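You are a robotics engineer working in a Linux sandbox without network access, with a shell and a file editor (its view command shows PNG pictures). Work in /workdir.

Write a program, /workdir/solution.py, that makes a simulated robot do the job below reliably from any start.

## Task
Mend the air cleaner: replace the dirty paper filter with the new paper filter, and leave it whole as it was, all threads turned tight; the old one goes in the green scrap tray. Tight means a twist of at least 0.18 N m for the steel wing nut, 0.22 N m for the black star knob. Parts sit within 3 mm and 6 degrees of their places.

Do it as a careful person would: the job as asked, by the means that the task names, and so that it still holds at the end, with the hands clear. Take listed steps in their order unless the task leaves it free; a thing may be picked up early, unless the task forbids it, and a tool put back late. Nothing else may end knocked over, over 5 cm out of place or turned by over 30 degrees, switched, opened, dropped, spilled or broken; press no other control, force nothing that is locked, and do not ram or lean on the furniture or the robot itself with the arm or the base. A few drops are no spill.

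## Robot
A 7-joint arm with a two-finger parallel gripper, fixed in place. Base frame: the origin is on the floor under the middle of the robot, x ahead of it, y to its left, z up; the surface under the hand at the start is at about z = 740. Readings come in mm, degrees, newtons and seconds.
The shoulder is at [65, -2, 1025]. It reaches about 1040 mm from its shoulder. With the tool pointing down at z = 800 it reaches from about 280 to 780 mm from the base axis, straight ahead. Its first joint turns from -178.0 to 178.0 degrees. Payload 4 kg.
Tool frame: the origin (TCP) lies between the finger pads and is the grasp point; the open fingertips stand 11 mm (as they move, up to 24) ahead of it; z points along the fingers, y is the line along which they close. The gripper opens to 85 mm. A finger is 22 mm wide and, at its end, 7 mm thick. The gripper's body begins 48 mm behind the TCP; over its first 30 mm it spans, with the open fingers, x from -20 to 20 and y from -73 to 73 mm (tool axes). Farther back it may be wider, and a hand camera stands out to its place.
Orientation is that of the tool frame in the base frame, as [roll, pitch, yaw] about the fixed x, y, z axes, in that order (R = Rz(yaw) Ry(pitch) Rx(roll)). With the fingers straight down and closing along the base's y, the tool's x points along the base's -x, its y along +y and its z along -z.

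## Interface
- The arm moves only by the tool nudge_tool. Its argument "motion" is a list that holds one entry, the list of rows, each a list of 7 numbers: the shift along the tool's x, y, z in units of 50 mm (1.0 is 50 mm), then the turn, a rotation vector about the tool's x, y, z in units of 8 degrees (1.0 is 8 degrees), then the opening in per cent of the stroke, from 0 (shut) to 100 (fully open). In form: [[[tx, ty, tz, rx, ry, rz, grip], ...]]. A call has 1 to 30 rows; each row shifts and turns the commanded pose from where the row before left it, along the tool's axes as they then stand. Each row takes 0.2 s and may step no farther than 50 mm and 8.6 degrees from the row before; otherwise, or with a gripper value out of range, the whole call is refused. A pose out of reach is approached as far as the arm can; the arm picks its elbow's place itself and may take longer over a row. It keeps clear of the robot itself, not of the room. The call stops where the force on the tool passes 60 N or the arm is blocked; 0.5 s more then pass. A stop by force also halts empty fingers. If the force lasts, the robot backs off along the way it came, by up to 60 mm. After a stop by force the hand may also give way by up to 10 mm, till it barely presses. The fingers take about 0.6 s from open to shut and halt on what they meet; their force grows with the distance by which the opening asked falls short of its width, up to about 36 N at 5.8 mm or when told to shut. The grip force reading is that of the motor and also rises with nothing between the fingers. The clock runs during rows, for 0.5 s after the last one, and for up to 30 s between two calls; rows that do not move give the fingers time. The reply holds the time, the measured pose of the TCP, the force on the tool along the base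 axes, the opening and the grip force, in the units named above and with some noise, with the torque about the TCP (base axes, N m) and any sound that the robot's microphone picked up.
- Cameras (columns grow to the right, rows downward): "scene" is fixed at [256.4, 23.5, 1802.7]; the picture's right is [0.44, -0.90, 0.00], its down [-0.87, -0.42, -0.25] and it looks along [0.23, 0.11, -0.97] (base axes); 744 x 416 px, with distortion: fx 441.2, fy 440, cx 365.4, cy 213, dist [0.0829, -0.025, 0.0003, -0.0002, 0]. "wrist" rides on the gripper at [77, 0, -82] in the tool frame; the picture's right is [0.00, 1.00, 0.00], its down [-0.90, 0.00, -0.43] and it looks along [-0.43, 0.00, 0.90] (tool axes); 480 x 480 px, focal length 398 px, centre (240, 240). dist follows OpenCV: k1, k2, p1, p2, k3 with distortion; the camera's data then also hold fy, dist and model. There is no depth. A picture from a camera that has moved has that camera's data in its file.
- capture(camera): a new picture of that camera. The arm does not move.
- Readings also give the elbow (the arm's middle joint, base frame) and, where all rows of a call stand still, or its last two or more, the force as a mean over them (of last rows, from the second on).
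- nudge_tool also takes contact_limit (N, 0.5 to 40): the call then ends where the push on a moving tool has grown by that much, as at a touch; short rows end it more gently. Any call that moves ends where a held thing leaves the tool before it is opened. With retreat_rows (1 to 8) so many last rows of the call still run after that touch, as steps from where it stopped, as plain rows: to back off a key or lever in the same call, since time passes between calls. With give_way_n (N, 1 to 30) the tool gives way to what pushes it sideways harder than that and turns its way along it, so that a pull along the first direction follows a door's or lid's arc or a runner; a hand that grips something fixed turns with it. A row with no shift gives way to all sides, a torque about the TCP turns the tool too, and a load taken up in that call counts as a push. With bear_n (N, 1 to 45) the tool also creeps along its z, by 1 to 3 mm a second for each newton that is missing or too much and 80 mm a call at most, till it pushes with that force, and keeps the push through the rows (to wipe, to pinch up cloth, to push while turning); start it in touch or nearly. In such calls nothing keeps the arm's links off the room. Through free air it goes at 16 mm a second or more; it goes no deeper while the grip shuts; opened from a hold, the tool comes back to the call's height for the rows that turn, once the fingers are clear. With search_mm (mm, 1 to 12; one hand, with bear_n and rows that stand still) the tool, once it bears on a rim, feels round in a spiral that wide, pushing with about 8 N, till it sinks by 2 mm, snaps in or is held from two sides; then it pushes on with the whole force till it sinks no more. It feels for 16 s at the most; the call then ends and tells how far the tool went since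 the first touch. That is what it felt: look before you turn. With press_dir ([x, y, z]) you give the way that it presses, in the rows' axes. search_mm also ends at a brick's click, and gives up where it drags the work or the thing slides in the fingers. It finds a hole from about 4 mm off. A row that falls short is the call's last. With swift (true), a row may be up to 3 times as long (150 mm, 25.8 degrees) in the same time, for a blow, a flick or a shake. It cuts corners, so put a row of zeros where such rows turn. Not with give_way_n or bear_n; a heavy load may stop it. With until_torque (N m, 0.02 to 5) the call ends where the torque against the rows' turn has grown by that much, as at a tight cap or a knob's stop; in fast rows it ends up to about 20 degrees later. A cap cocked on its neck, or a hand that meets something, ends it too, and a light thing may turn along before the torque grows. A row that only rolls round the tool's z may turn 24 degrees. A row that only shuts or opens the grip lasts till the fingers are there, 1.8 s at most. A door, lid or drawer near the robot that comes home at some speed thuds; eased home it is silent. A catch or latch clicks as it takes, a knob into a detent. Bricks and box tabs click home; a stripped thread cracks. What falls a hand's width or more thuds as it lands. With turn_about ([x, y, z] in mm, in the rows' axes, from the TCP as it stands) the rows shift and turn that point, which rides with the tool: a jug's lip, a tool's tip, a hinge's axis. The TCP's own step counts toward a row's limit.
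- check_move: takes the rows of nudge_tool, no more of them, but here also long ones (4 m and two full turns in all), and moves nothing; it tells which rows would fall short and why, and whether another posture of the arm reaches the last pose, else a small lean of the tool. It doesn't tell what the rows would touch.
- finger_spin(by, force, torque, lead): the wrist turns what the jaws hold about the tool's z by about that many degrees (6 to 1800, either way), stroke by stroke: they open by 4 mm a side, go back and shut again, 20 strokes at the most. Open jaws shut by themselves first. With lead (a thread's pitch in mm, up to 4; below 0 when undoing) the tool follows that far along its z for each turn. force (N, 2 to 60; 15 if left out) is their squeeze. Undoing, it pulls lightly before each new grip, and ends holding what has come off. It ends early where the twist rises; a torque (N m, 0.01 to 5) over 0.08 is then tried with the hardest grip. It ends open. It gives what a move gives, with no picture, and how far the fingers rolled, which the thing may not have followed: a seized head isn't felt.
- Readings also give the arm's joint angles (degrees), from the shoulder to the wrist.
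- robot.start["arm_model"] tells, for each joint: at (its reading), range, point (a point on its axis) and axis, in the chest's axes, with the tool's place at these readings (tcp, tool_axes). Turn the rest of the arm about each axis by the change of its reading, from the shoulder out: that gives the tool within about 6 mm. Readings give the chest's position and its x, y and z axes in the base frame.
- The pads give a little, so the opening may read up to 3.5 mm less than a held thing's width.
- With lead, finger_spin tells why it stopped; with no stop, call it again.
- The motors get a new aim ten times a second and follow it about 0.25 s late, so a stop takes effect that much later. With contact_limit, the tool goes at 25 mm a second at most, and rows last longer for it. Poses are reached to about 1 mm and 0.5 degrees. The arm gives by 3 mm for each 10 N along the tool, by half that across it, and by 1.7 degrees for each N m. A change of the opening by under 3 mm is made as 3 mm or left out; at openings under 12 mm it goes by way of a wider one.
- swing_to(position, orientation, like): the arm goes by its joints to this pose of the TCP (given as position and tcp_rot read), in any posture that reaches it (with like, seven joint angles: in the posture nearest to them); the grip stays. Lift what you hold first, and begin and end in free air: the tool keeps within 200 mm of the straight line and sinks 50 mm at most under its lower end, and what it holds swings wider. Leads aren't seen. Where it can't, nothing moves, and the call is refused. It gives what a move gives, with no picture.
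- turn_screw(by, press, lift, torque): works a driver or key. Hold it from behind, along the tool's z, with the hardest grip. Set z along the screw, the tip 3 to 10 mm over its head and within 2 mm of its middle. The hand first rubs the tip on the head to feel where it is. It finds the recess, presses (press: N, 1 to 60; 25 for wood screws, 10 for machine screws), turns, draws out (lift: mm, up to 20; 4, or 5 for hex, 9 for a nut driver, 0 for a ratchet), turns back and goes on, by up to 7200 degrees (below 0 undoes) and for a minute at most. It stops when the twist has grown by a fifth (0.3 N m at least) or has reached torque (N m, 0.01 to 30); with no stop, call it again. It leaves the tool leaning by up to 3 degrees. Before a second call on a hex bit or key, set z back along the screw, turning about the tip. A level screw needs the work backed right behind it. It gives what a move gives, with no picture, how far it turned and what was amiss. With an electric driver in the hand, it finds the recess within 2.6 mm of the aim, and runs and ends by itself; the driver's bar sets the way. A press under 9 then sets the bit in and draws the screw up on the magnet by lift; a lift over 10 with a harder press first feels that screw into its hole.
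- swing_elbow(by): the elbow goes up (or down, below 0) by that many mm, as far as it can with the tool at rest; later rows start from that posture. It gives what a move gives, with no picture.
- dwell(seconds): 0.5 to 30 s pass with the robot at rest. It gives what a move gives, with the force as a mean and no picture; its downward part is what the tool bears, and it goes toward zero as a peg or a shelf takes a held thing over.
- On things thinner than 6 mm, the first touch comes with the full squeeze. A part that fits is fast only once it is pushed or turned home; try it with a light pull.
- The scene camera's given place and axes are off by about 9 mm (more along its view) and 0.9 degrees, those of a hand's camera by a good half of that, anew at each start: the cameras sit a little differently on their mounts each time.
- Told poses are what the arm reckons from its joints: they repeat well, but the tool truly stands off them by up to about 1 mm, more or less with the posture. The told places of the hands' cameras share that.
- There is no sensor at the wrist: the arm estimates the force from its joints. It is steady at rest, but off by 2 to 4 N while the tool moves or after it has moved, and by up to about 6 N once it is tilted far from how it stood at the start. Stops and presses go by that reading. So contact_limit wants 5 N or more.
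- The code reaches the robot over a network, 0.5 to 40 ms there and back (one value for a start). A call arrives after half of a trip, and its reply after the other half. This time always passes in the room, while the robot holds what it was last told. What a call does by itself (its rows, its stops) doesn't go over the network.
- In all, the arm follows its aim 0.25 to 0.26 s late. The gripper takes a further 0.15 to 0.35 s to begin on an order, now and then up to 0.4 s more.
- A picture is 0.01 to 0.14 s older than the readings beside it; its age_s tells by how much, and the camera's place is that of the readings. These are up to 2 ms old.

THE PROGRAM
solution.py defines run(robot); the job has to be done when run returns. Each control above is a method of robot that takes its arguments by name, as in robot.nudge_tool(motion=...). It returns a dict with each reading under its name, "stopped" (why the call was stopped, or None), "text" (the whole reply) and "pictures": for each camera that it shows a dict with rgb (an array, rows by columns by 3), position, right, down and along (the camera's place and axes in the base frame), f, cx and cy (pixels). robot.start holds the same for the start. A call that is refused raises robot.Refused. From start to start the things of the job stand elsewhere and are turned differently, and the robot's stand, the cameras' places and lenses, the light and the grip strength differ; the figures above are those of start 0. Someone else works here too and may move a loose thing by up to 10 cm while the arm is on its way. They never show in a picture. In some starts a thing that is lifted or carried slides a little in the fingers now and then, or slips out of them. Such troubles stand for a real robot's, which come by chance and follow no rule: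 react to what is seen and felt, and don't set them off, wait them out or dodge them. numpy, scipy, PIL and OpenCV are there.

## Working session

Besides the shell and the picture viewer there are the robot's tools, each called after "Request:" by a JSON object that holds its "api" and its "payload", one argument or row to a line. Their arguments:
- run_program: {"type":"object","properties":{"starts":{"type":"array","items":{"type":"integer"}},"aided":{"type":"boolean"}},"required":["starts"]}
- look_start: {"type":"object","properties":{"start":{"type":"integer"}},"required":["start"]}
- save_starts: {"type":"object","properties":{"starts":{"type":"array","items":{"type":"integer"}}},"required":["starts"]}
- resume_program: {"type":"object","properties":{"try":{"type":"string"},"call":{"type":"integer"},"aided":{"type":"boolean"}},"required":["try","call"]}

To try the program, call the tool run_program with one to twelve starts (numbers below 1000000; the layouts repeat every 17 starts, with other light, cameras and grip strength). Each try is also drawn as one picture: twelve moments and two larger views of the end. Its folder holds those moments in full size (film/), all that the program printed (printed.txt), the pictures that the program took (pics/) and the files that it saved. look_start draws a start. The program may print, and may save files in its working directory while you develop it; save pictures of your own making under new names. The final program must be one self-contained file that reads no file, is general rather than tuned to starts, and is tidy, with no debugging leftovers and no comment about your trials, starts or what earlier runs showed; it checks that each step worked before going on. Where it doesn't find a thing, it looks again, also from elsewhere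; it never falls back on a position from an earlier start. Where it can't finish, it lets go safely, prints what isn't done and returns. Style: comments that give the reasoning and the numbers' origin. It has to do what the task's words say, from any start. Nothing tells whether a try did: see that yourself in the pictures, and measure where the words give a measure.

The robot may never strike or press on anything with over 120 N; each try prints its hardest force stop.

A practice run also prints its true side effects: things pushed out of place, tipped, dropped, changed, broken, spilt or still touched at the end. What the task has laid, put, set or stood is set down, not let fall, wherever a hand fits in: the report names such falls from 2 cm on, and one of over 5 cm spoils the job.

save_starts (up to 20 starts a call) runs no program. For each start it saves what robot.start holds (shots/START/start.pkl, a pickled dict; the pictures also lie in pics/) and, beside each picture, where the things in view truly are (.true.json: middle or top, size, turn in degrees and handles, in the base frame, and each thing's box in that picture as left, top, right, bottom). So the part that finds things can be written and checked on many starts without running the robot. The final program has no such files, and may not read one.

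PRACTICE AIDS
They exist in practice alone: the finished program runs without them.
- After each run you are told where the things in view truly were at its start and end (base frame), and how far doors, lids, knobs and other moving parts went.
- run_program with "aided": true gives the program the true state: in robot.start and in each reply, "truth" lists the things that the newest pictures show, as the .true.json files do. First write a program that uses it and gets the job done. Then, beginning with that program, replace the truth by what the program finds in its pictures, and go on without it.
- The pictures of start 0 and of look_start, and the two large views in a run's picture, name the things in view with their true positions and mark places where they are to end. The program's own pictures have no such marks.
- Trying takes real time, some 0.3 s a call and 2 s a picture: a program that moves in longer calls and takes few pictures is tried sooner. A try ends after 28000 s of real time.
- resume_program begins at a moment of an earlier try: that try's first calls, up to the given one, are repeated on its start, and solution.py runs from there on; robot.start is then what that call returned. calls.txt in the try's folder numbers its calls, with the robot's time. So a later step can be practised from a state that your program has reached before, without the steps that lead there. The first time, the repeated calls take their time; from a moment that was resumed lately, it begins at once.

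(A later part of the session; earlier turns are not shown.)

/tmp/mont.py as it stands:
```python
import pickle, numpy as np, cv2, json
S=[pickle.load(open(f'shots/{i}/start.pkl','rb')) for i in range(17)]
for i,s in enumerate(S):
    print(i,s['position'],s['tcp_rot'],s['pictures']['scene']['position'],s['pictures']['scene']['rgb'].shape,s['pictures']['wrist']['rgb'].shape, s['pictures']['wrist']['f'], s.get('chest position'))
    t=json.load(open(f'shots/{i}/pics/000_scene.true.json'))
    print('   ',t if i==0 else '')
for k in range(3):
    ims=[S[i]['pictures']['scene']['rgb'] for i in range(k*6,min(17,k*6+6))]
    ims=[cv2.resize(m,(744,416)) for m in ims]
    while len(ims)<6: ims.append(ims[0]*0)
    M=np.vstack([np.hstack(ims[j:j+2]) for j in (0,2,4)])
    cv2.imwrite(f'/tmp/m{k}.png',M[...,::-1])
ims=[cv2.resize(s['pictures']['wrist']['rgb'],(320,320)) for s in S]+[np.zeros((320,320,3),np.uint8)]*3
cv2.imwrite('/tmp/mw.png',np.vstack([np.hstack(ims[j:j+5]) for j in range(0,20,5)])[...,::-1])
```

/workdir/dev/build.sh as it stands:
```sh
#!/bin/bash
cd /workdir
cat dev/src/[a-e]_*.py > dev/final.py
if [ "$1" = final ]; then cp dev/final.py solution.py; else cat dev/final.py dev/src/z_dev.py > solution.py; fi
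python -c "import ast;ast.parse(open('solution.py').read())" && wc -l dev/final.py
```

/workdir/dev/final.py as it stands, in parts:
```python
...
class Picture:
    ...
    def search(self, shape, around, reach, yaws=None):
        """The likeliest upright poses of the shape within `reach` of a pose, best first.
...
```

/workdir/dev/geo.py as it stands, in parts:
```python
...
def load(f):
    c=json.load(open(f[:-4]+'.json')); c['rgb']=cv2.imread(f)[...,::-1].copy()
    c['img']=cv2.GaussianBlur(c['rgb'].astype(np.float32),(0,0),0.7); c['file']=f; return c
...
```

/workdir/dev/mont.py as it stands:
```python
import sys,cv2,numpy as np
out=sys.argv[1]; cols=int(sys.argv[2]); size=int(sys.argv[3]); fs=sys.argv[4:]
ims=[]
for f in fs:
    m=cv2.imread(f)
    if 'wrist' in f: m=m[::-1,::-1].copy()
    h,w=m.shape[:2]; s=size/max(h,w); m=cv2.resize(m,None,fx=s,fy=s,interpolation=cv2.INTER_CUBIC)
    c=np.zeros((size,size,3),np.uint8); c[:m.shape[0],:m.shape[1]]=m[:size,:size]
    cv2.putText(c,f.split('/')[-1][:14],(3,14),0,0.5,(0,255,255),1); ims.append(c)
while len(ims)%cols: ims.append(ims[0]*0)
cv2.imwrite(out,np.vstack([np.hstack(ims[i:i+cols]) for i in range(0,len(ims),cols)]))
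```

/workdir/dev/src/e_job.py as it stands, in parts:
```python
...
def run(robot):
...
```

View /workdir/runs/035_start77/film.png

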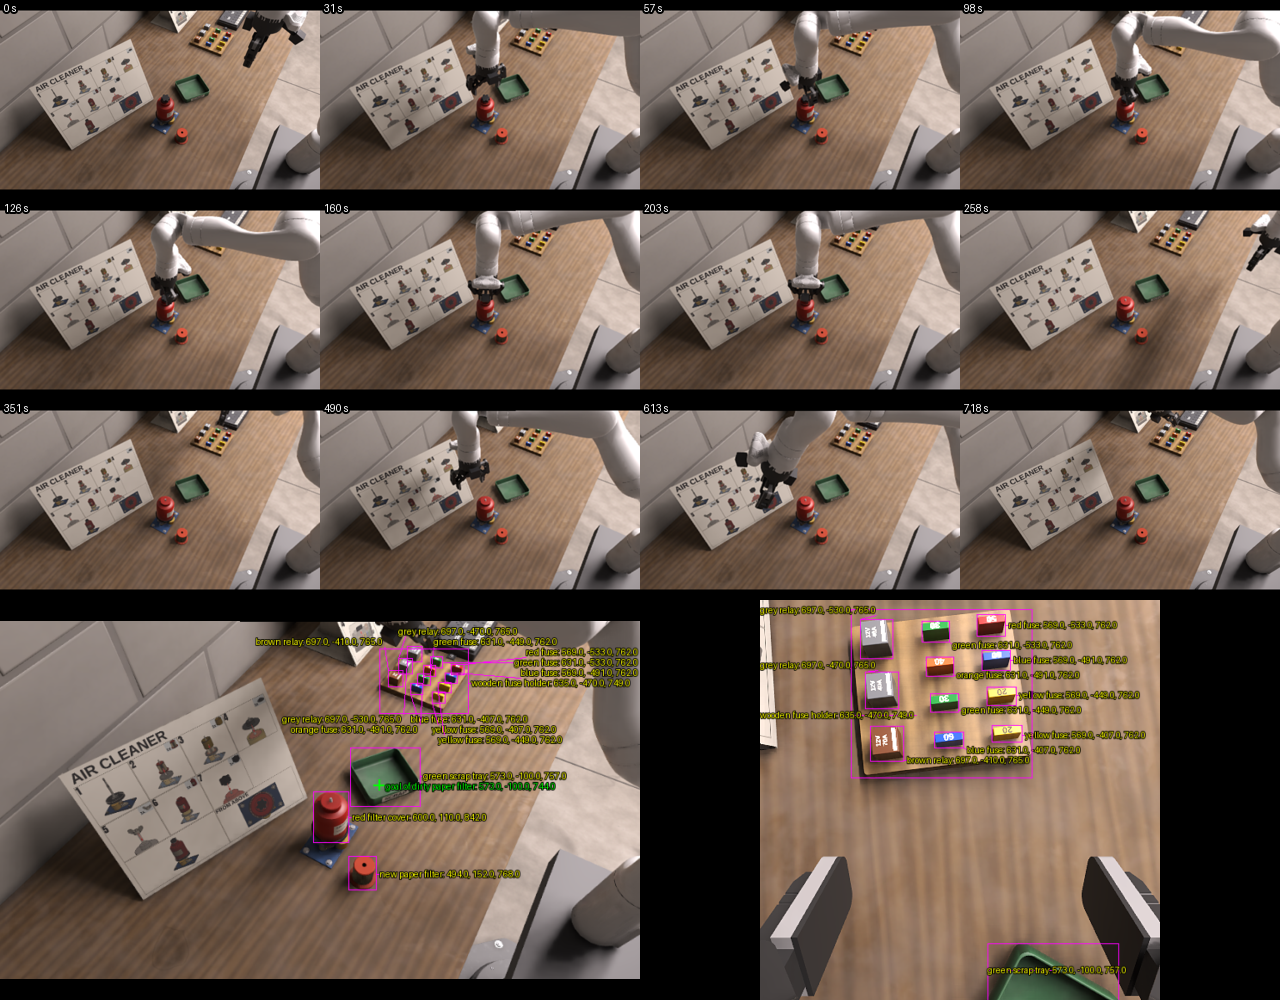

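```bash
cd /workdir && python - <<'E'
import json,glob,re,subprocess
fs=[]
for f in sorted(glob.glob('runs/035_start77/pics/*_wrist.json')):
    n=int(re.search(r'/(\d+)_wrist',f).group(1)); d=json.load(open(f))
    if n>140 and (d['position'][2]>1200 or n<165): fs.append(f.replace('.json','.png')); print(n,[round(x) for x in d['position']])
subprocess.run(['python','dev/mont.py','/tmp/m77.png','4','400',*fs[:16]])
E
grep -n "heard" runs/035_start77/printed.txt | cut -c1-160; ls runs/035_start77/film
```

```text
154 [536, 151, 1042]
157 [642, 173, 1042]
159 [664, 67, 1042]
161 [557, 45, 1042]
166 [574, 105, 1247]
168 [607, 129, 1246]
170 [582, -213, 1246]
209 [444, 433, 1246]
211 [371, 263, 1246]
213 [448, -81, 1246]
335 [667, 312, 1245]
337 [732, -65, 1245]
339 [180, 568, 1244]
343 [380, -458, 1246]
195:    . [598.8, 110.0, 959.8] y-62.6 p0 e [-0.8, 0.1, -0.4] -0.2 F [2.3, -0.5, 0.9] Tz -0.25 w 0.0 24.7 j7 89  n1  heard: thud
196:    . [599.0, 110.0, 960.0] y-62.6 p0 e [-0.6, 0.1, -0.2] -0.2 F [2.3, -0.5, 0.8] Tz -0.32 w 84.8 0.2 j7 89  n1  heard: thud
00_0s.png
01_31s.png
02_57s.png
03_98s.png
04_126s.png
05_160s.png
06_203s.png
07_258s.png
08_351s.png
09_490s.png
10_613s.png
11_718s.png
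```

View /tmp/m77.png

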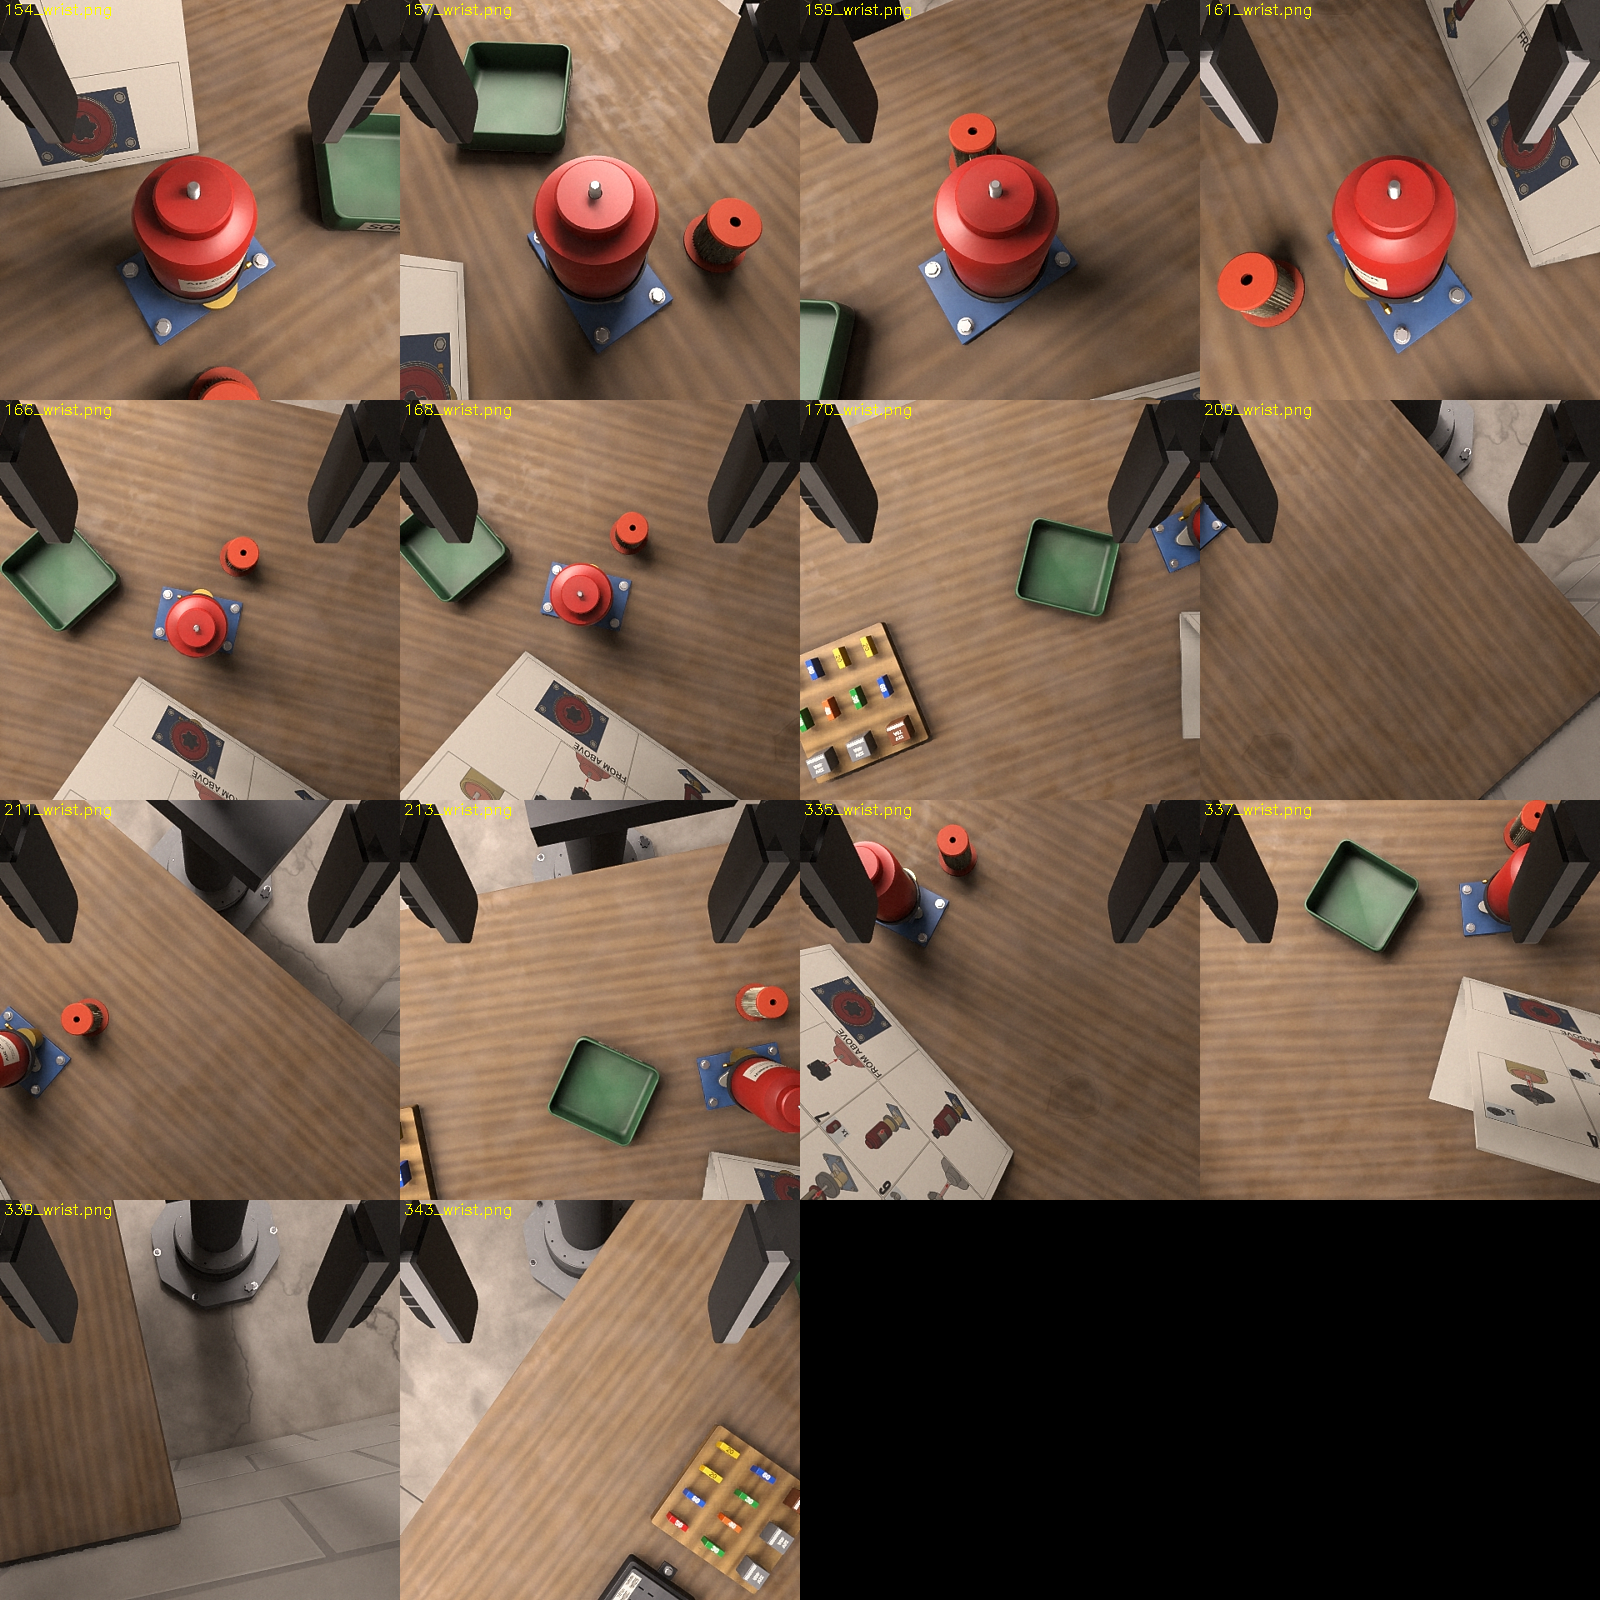

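```bash
cd /workdir && python - <<'E'
import cv2,numpy as np
def crop(n,x,y):
    m=cv2.imread(f'runs/035_start77/pics/{n}_wrist.png')[::-1,::-1]
    m=cv2.copyMakeBorder(m,40,40,40,40,cv2.BORDER_CONSTANT)
    return cv2.resize(m[y:y+80,x:x+80],None,fx=5,fy=5,interpolation=cv2.INTER_CUBIC)
cv2.imwrite('/tmp/k77.png',np.hstack([crop(339,300,104),crop(213,294,52),crop(209,318,66)]))
E
```

```text
(no output)
```

View /tmp/k77.png

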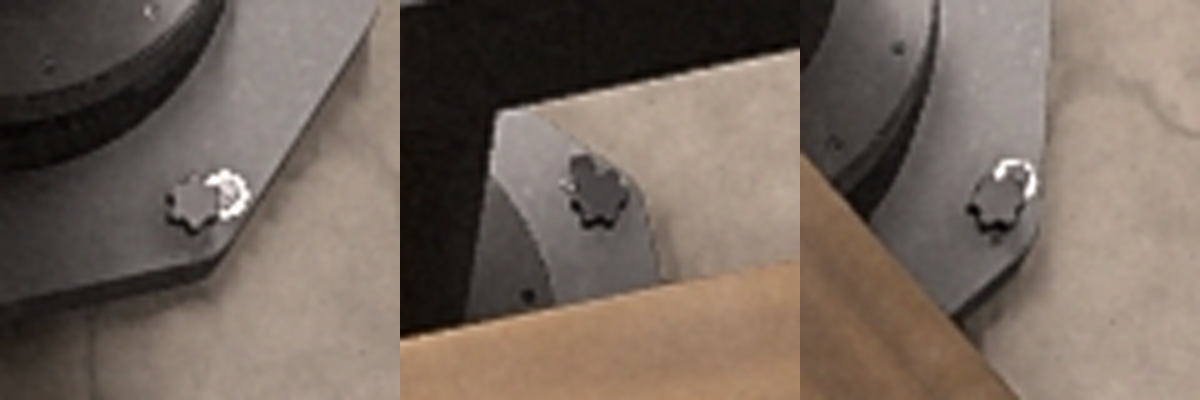

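```bash
cd /workdir && python - <<'E'
import re
for s in range(69,81):
    L=open(f'runs/035_start{s}/printed.txt').read().split('\n'); out=[]
    for i,l in enumerate(L):
        if '< tighten True' in l:
            tz=[float(re.search(r'Tz (\S+)',x).group(1)) for x in L[i-2:i] if 'Tz' in x]
            out.append(round(sum(tz)/len(tz),2))
    print(s,out)
E
sed -n 415,440p runs/035_start79/printed.txt | cut -c1-170 | grep -v "^ *\. "; grep -n "triangulate" runs/035_start79/printed.txt | cut -c1-170
dev/build.sh final; cmp solution.py dev/final.py; awk 'length>120' solution.py; grep -n "open(\|truth\|pickle\|print(" solution.py
```

```text
69 [0.5, 0.55]
70 [0.49, 0.54]
71 [0.43, 0.47]
72 [0.54, 0.55]
73 [0.42, 0.58]
74 [0.43, 0.45, 0.52]
75 [0.49, 0.61]
76 [0.49, 0.47, 0.63]
77 []
78 [0.46, 0.49]
79 [0.46, 0.48, 0.49]
80 [0.56, 0.46]
    > slide 168.6 t=443
  > park t=450
    #42 still_free True
    > set_down [540.0, 60.0, 739.5] -172.9 0.0 t=454
To take off the wing nut went wrong: it slipped from the fingers.
> recover wing nut t=458
  > unload t=458
  > hunt wing nut  t=468
    swung [6.0, 25.8, -1.7, 80.8, 1.0, 73.5, -0.7] 469.6 [-0.4, 0.4, 0.0] None
    #43 strays [[261.0, -77.0], [244.0, 159.0], [530.0, 140.0]]
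442:    #44 triangulate NUT at [530.0, 140.0, 739.5] -> [530.0, 135.5, 739.4] mid [530.0, 135.1, 747.4] lean 3 way -91 S 0.84 26s 
1727 dev/final.py
1712:                    print(f"To {name} went wrong: {mishap}.")
1723:        print("The air cleaner is mended.")
1727:        print(f"Stopped: {reason}. Not done: {'; '.join(name for name, _, _ in job.steps) or 'raise the hand'}.")
```

Request:
{"api": "run_program", "payload": {
  "starts": [81,82,83,84,85,86,87,88,89,90,91,92]
}}

```text
start 81: the program ran to its end; ended at 1310 s after 752 calls; force stops 0; side effects: none; picture: runs/036_start81/film.png
truly, at the start (base frame, mm): new paper filter middle [475.0, 248.0, 768.0], turned 72.0 degrees; red filter cover middle [550.0, 110.0, 842.0], turned -90.0 degrees; black star knob middle [550.0, 110.0, 904.0], turned -90.0 degrees; scrap top [555.0, -81.0, 744.0], turned -80.0 degrees
truly, at the end (base frame, mm): red filter cover middle [550.0, 110.0, 842.0], turned -90.0 degrees; black star knob middle [550.0, 110.0, 904.0], turned 38.0 degrees; dirty paper filter middle [555.0, -79.0, 772.0], turned 16.0 degrees; green scrap tray middle [555.0, -81.0, 757.0], turned -80.0 degrees
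To scrap the dirty filter went wrong: it slipped from the fingers.
The air cleaner is mended.

start 82: the program ran to its end; ended at 1268 s after 717 calls; force stops 0; side effects: none; picture: runs/036_start82/film.png
truly, at the start (base frame, mm): new paper filter middle [521.0, 342.0, 768.0], turned -122.0 degrees; red filter cover middle [550.0, 210.0, 842.0], turned -90.0 degrees; black star knob middle [550.0, 210.0, 904.0], turned -90.0 degrees; scrap top [578.0, -118.0, 744.0], turned -80.0 degrees
truly, at the end (base frame, mm): red filter cover middle [550.0, 210.0, 842.0], turned -90.0 degrees; black star knob middle [550.0, 210.0, 904.0], turned 49.0 degrees; dirty paper filter middle [579.0, -118.0, 772.0], turned -126.0 degrees; scrap top [578.0, -118.0, 744.0], turned -80.0 degrees; air cleaner leaflet middle [776.0, 254.0, 873.0], turned -74.0 degrees
To fit the foam sleeve went wrong: it slipped from the fingers.
The air cleaner is mended.

start 83: the program ran to its end; ended at 1220 s after 682 calls; force stops 0; side effects: none; picture: runs/036_start83/film.png
truly, at the start (base frame, mm): new paper filter middle [448.0, 150.0, 768.0], turned 39.0 degrees; red filter cover middle [600.0, 110.0, 842.0], turned -90.0 degrees; black star knob middle [600.0, 110.0, 904.0], turned -90.0 degrees; scrap top [567.0, -201.0, 744.0], turned -100.0 degrees
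truly, at the end (base frame, mm): red filter cover middle [600.0, 111.0, 842.0], turned -89.0 degrees; black star knob middle [600.0, 110.0, 904.0], turned 36.0 degrees; dirty paper filter middle [569.0, -200.0, 772.0], turned -124.0 degrees; air cleaner leaflet middle [872.0, 85.0, 873.0], turned -107.0 degrees
The air cleaner is mended.

start 84: the program ran to its end; ended at 1422 s after 744 calls; force stops 0; side effects: none; picture: runs/036_start84/film.png
truly, at the start (base frame, mm): new paper filter middle [535.0, 309.0, 768.0], turned 57.0 degrees; red filter cover middle [650.0, 110.0, 842.0], turned -90.0 degrees; black star knob middle [650.0, 110.0, 904.0], turned -90.0 degrees; scrap top [687.0, -207.0, 744.0], turned -110.0 degrees
truly, at the end (base frame, mm): red filter cover middle [650.0, 110.0, 842.0], turned -90.0 degrees; black star knob middle [650.0, 110.0, 904.0], turned 32.0 degrees; dirty paper filter middle [686.0, -206.0, 772.0], turned -120.0 degrees
To take off the wing nut went wrong: it slipped from the fingers.
To take off the wing nut went wrong: it slipped from the fingers.
The air cleaner is mended.

start 85: the program ran to its end; ended at 1283 s after 738 calls; force stops 0; side effects: none; picture: runs/036_start85/film.png
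truly, at the start (base frame, mm): new paper filter middle [392.0, 158.0, 768.0], turned 170.0 degrees; red filter cover middle [550.0, 210.0, 842.0], turned -90.0 degrees; black star knob middle [550.0, 210.0, 904.0], turned -90.0 degrees; scrap top [435.0, -13.0, 744.0], turned -80.0 degrees; yellow fuse middle [519.0, -307.0, 762.0], turned -90.0 degrees; yellow fuse middle [519.0, -349.0, 762.0], turned -90.0 degrees; blue fuse middle [581.0, -307.0, 762.0], turned -90.0 degrees; blue fuse middle [519.0, -391.0, 762.0], turned -90.0 degrees; green fuse middle [581.0, -349.0, 762.0], turned -90.0 degrees; green scrap tray middle [435.0, -13.0, 757.0], turned -80.0 degrees; red fuse middle [519.0, -433.0, 762.0], turned -90.0 degrees; orange fuse middle [581.0, -391.0, 762.0], turned -90.0 degrees; brown relay middle [647.0, -310.0, 765.0], turned -90.0 degrees; wooden fuse holder middle [585.0, -370.0, 749.0], turned -90.0 degrees; green fuse middle [581.0, -433.0, 762.0], turned -90.0 degrees; grey relay middle [647.0, -370.0, 765.0], turned -90.0 degrees
truly, at the end (base frame, mm): red filter cover middle [550.0, 210.0, 842.0], turned -90.0 degrees; black star knob middle [550.0, 210.0, 904.0], turned 41.0 degrees; dirty paper filter middle [435.0, -12.0, 772.0], turned -115.0 degrees; air cleaner leaflet middle [857.0, 192.0, 873.0], turned -89.0 degrees; green scrap tray middle [435.0, -13.0, 757.0], turned -80.0 degrees
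The air cleaner is mended.

start 86: the program ran to its end; ended at 1243 s after 696 calls; force stops 0; side effects: none; picture: runs/036_start86/film.png
truly, at the start (base frame, mm): new paper filter middle [771.0, 94.0, 768.0], turned -157.0 degrees; red filter cover middle [650.0, 110.0, 842.0], turned -90.0 degrees; black star knob middle [650.0, 110.0, 904.0], turned -90.0 degrees; scrap top [606.0, -51.0, 744.0], turned -91.0 degrees
truly, at the end (base frame, mm): red filter cover middle [650.0, 111.0, 842.0], turned -90.0 degrees; black star knob middle [650.0, 110.0, 904.0], turned 36.0 degrees; dirty paper filter middle [612.0, -48.0, 772.0], turned -106.0 degrees; green scrap tray middle [606.0, -51.0, 757.0], turned -91.0 degrees
The air cleaner is mended.

start 87: the program ran to its end; ended at 1269 s after 703 calls; force stops 0; side effects: none; picture: runs/036_start87/film.png
truly, at the start (base frame, mm): new paper filter middle [624.0, 307.0, 768.0], turned -17.0 degrees; red filter cover middle [700.0, 210.0, 842.0], turned -90.0 degrees; black star knob middle [700.0, 210.0, 904.0], turned -90.0 degrees; scrap top [686.0, -22.0, 744.0], turned -101.0 degrees
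truly, at the end (base frame, mm): red filter cover middle [701.0, 210.0, 842.0], turned -90.0 degrees; black star knob middle [700.0, 210.0, 904.0], turned 38.0 degrees; dirty paper filter middle [688.0, -20.0, 772.0], turned -109.0 degrees; scrap top [686.0, -22.0, 744.0], turned -101.0 degrees; green scrap tray middle [686.0, -22.0, 757.0], turned -101.0 degrees
The air cleaner is mended.

start 88: the program ran to its end; ended at 1269 s after 735 calls; force stops 0; side effects: none; picture: runs/036_start88/film.png
truly, at the start (base frame, mm): new paper filter middle [540.0, 297.0, 768.0], turned -77.0 degrees; red filter cover middle [550.0, 160.0, 842.0], turned -90.0 degrees; black star knob middle [550.0, 160.0, 904.0], turned -90.0 degrees; scrap top [521.0, -166.0, 744.0], turned -63.0 degrees
truly, at the end (base frame, mm): red filter cover middle [551.0, 160.0, 842.0], turned -89.0 degrees; black star knob middle [550.0, 160.0, 904.0], turned 41.0 degrees; dirty paper filter middle [520.0, -164.0, 772.0], turned -125.0 degrees; scrap top [521.0, -166.0, 744.0], turned -63.0 degrees; air cleaner leaflet middle [827.0, 129.0, 873.0], turned -74.0 degrees
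The air cleaner is mended.

start 89: the program ran to its end; ended at 1384 s after 776 calls; force stops 0; side effects: none; picture: runs/036_start89/film.png
truly, at the start (base frame, mm): new paper filter middle [603.0, 317.0, 768.0], turned -6.0 degrees; red filter cover middle [700.0, 160.0, 842.0], turned -90.0 degrees; black star knob middle [700.0, 160.0, 904.0], turned -90.0 degrees; scrap top [592.0, 6.0, 744.0], turned -116.0 degrees
truly, at the end (base frame, mm): red filter cover middle [700.0, 161.0, 842.0], turned -89.0 degrees; black star knob middle [700.0, 160.0, 904.0], turned 36.0 degrees; dirty paper filter middle [584.0, 7.0, 772.0], turned -104.0 degrees; scrap top [592.0, 6.0, 744.0], turned -116.0 degrees; green scrap tray middle [592.0, 6.0, 757.0], turned -116.0 degrees
To take off the retainer went wrong: it slipped from the fingers.
To fit the retainer went wrong: it slipped from the fingers.
The air cleaner is mended.

start 90: the program ran to its end; ended at 1233 s after 690 calls; force stops 0; side effects: none; picture: runs/036_start90/film.png
truly, at the start (base frame, mm): new paper filter middle [660.0, 111.0, 768.0], turned -125.0 degrees; red filter cover middle [550.0, 60.0, 842.0], turned -90.0 degrees; black star knob middle [550.0, 60.0, 904.0], turned -90.0 degrees; scrap top [610.0, -195.0, 744.0], turned -97.0 degrees; green scrap tray middle [610.0, -195.0, 757.0], turned -97.0 degrees
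truly, at the end (base frame, mm): red filter cover middle [551.0, 60.0, 842.0], turned -90.0 degrees; black star knob middle [550.0, 60.0, 904.0], turned 14.0 degrees; dirty paper filter middle [611.0, -196.0, 772.0], turned -117.0 degrees; air cleaner leaflet middle [885.0, 115.0, 873.0], turned -102.0 degrees
The air cleaner is mended.

start 91: the program ran to its end; ended at 1292 s after 716 calls; force stops 0; side effects: none; picture: runs/036_start91/film.png
truly, at the start (base frame, mm): new paper filter middle [682.0, 404.0, 768.0], turned -65.0 degrees; red filter cover middle [600.0, 210.0, 842.0], turned -90.0 degrees; black star knob middle [600.0, 210.0, 904.0], turned -90.0 degrees; scrap top [509.0, 1.0, 744.0], turned -78.0 degrees; green scrap tray middle [509.0, 1.0, 757.0], turned -78.0 degrees
truly, at the end (base frame, mm): red filter cover middle [601.0, 210.0, 842.0], turned -90.0 degrees; black star knob middle [600.0, 210.0, 904.0], turned 162.0 degrees; dirty paper filter middle [510.0, 2.0, 772.0], turned -111.0 degrees; green scrap tray middle [509.0, 1.0, 757.0], turned -78.0 degrees
The air cleaner is mended.

start 92: the program ran to its end; ended at 1209 s after 694 calls; force stops 0; side effects: none; picture: runs/036_start92/film.png
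truly, at the start (base frame, mm): new paper filter middle [377.0, 141.0, 768.0], turned 67.0 degrees; red filter cover middle [550.0, 110.0, 842.0], turned -90.0 degrees; black star knob middle [550.0, 110.0, 904.0], turned -90.0 degrees; scrap top [460.0, -127.0, 744.0], turned -116.0 degrees; green scrap tray middle [460.0, -127.0, 757.0], turned -116.0 degrees
truly, at the end (base frame, mm): red filter cover middle [550.0, 110.0, 842.0], turned -90.0 degrees; black star knob middle [550.0, 110.0, 904.0], turned -23.0 degrees; dirty paper filter middle [459.0, -125.0, 772.0], turned -120.0 degrees; scrap top [460.0, -127.0, 744.0], turned -116.0 degrees; air cleaner leaflet middle [826.0, 48.0, 873.0], turned -73.0 degrees
The air cleaner is mended.
```

```bash
cd /workdir && python - <<'E'
import json,glob,re,cv2,numpy as np
rows=[]
for s in range(81,93):
    P=[]
    for f in sorted(glob.glob(f'runs/036_start{s}/pics/*_wrist.json')):
        d=json.load(open(f)); P.append((f.replace('.json','.png'),d['position'][2]))
    z=np.array([p[1] for p in P])
    # the run of pictures taken while the nut is screwed on
    runs=[i for i in range(len(z)-4) if all(964<v<980 for v in z[i:i+5])]
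    last=runs[-1]; first=last
    while first-1 in runs: first-=1
    after=next(i for i in range(last,len(z)) if 1010<z[i]<1018)
    sights=[i for i in range(first) if 1010<z[i]<1018]
    foam=sights[-2]
    ims=[]
    for i in (foam,after,len(P)-1):
        m=cv2.imread(P[i][0])[::-1,::-1]
        m=m[100:400,90:390] if i!=len(P)-1 else m
        m=cv2.resize(m,(250,250),interpolation=cv2.INTER_AREA).copy()
        cv2.putText(m,f'{s}',(3,16),0,0.6,(0,255,255),2); ims.append(m)
    rows.append(np.hstack(ims))
cv2.imwrite('/tmp/chk.png',np.vstack([np.hstack(rows[i:i+2]) for i in range(0,12,2)]))
E
cmp solution.py runs/036_start92/solution.py && echo same
```

```text
same
```

View /tmp/chk.png

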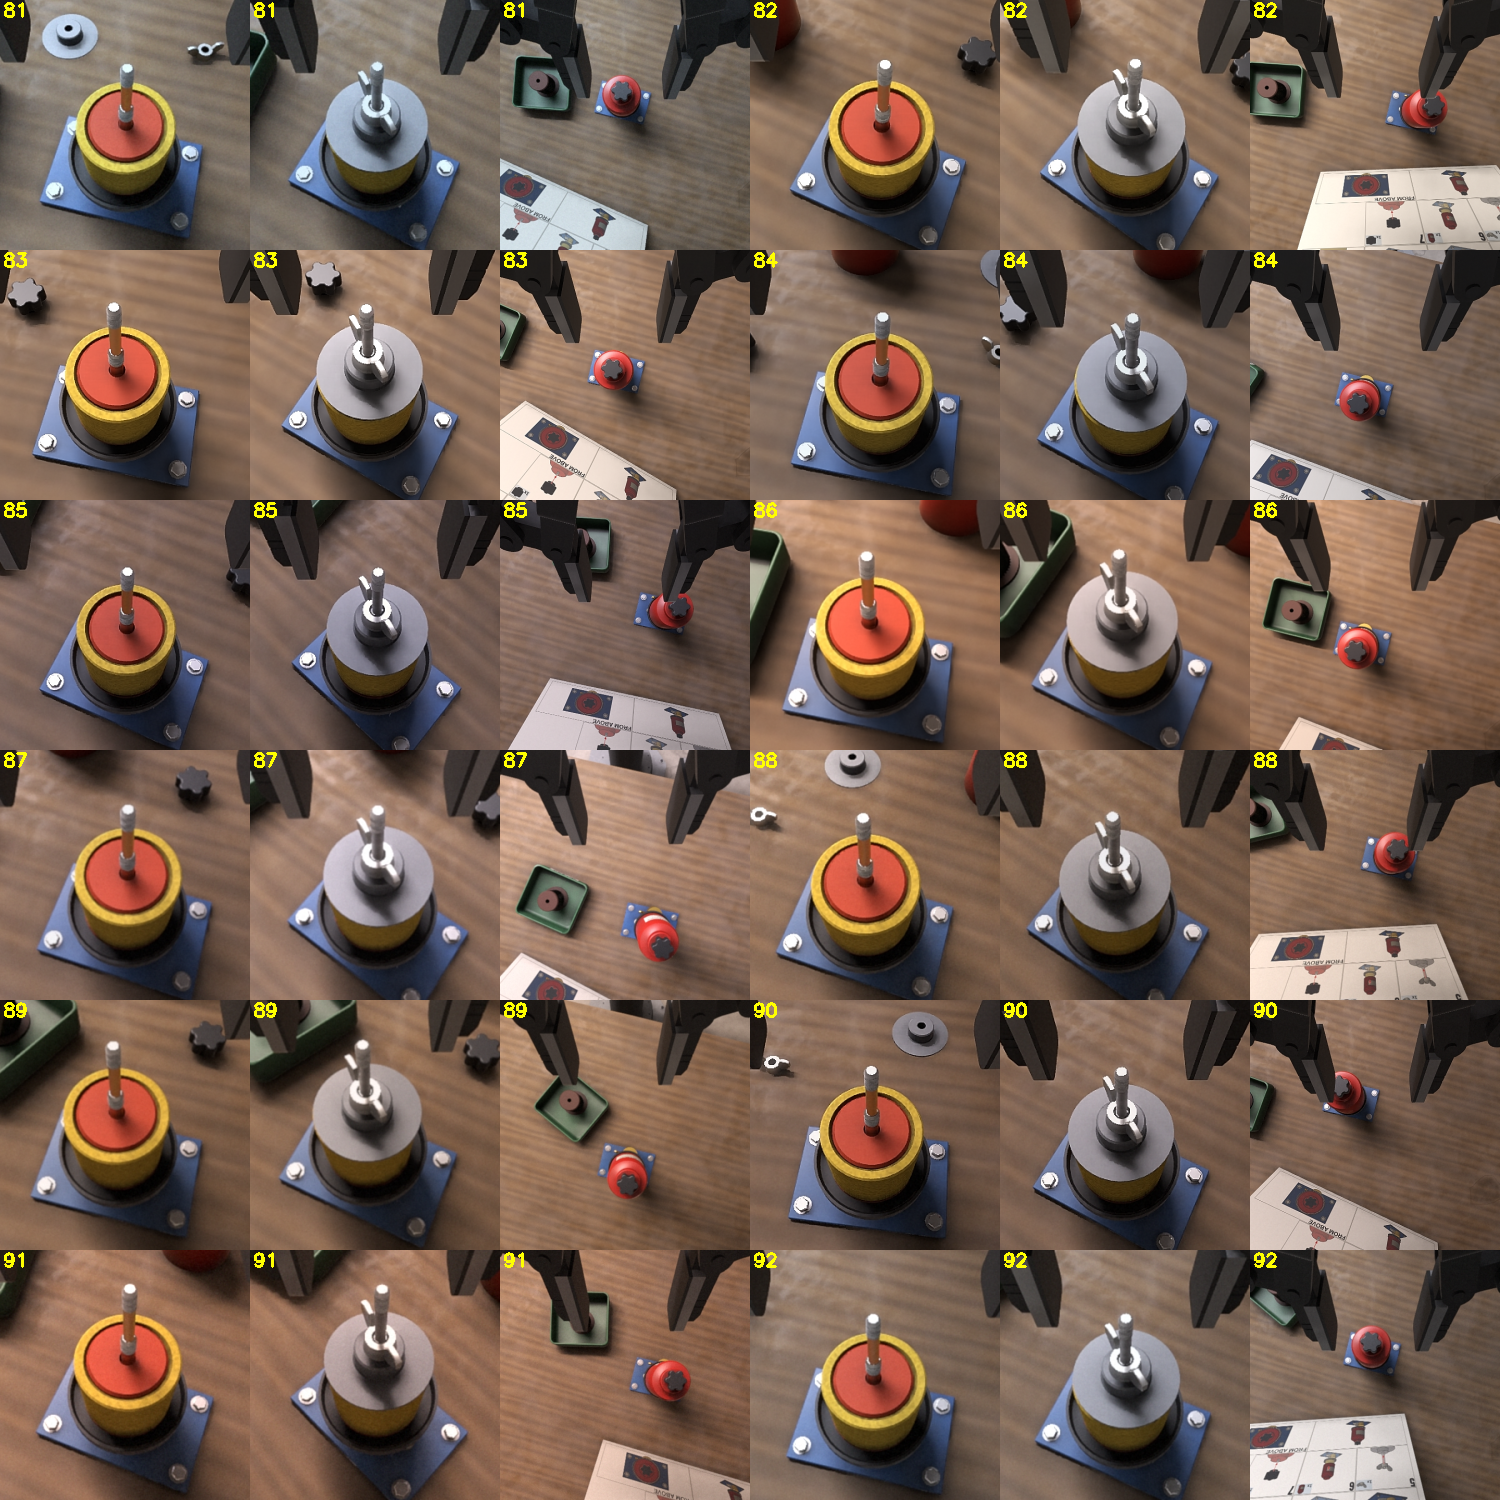

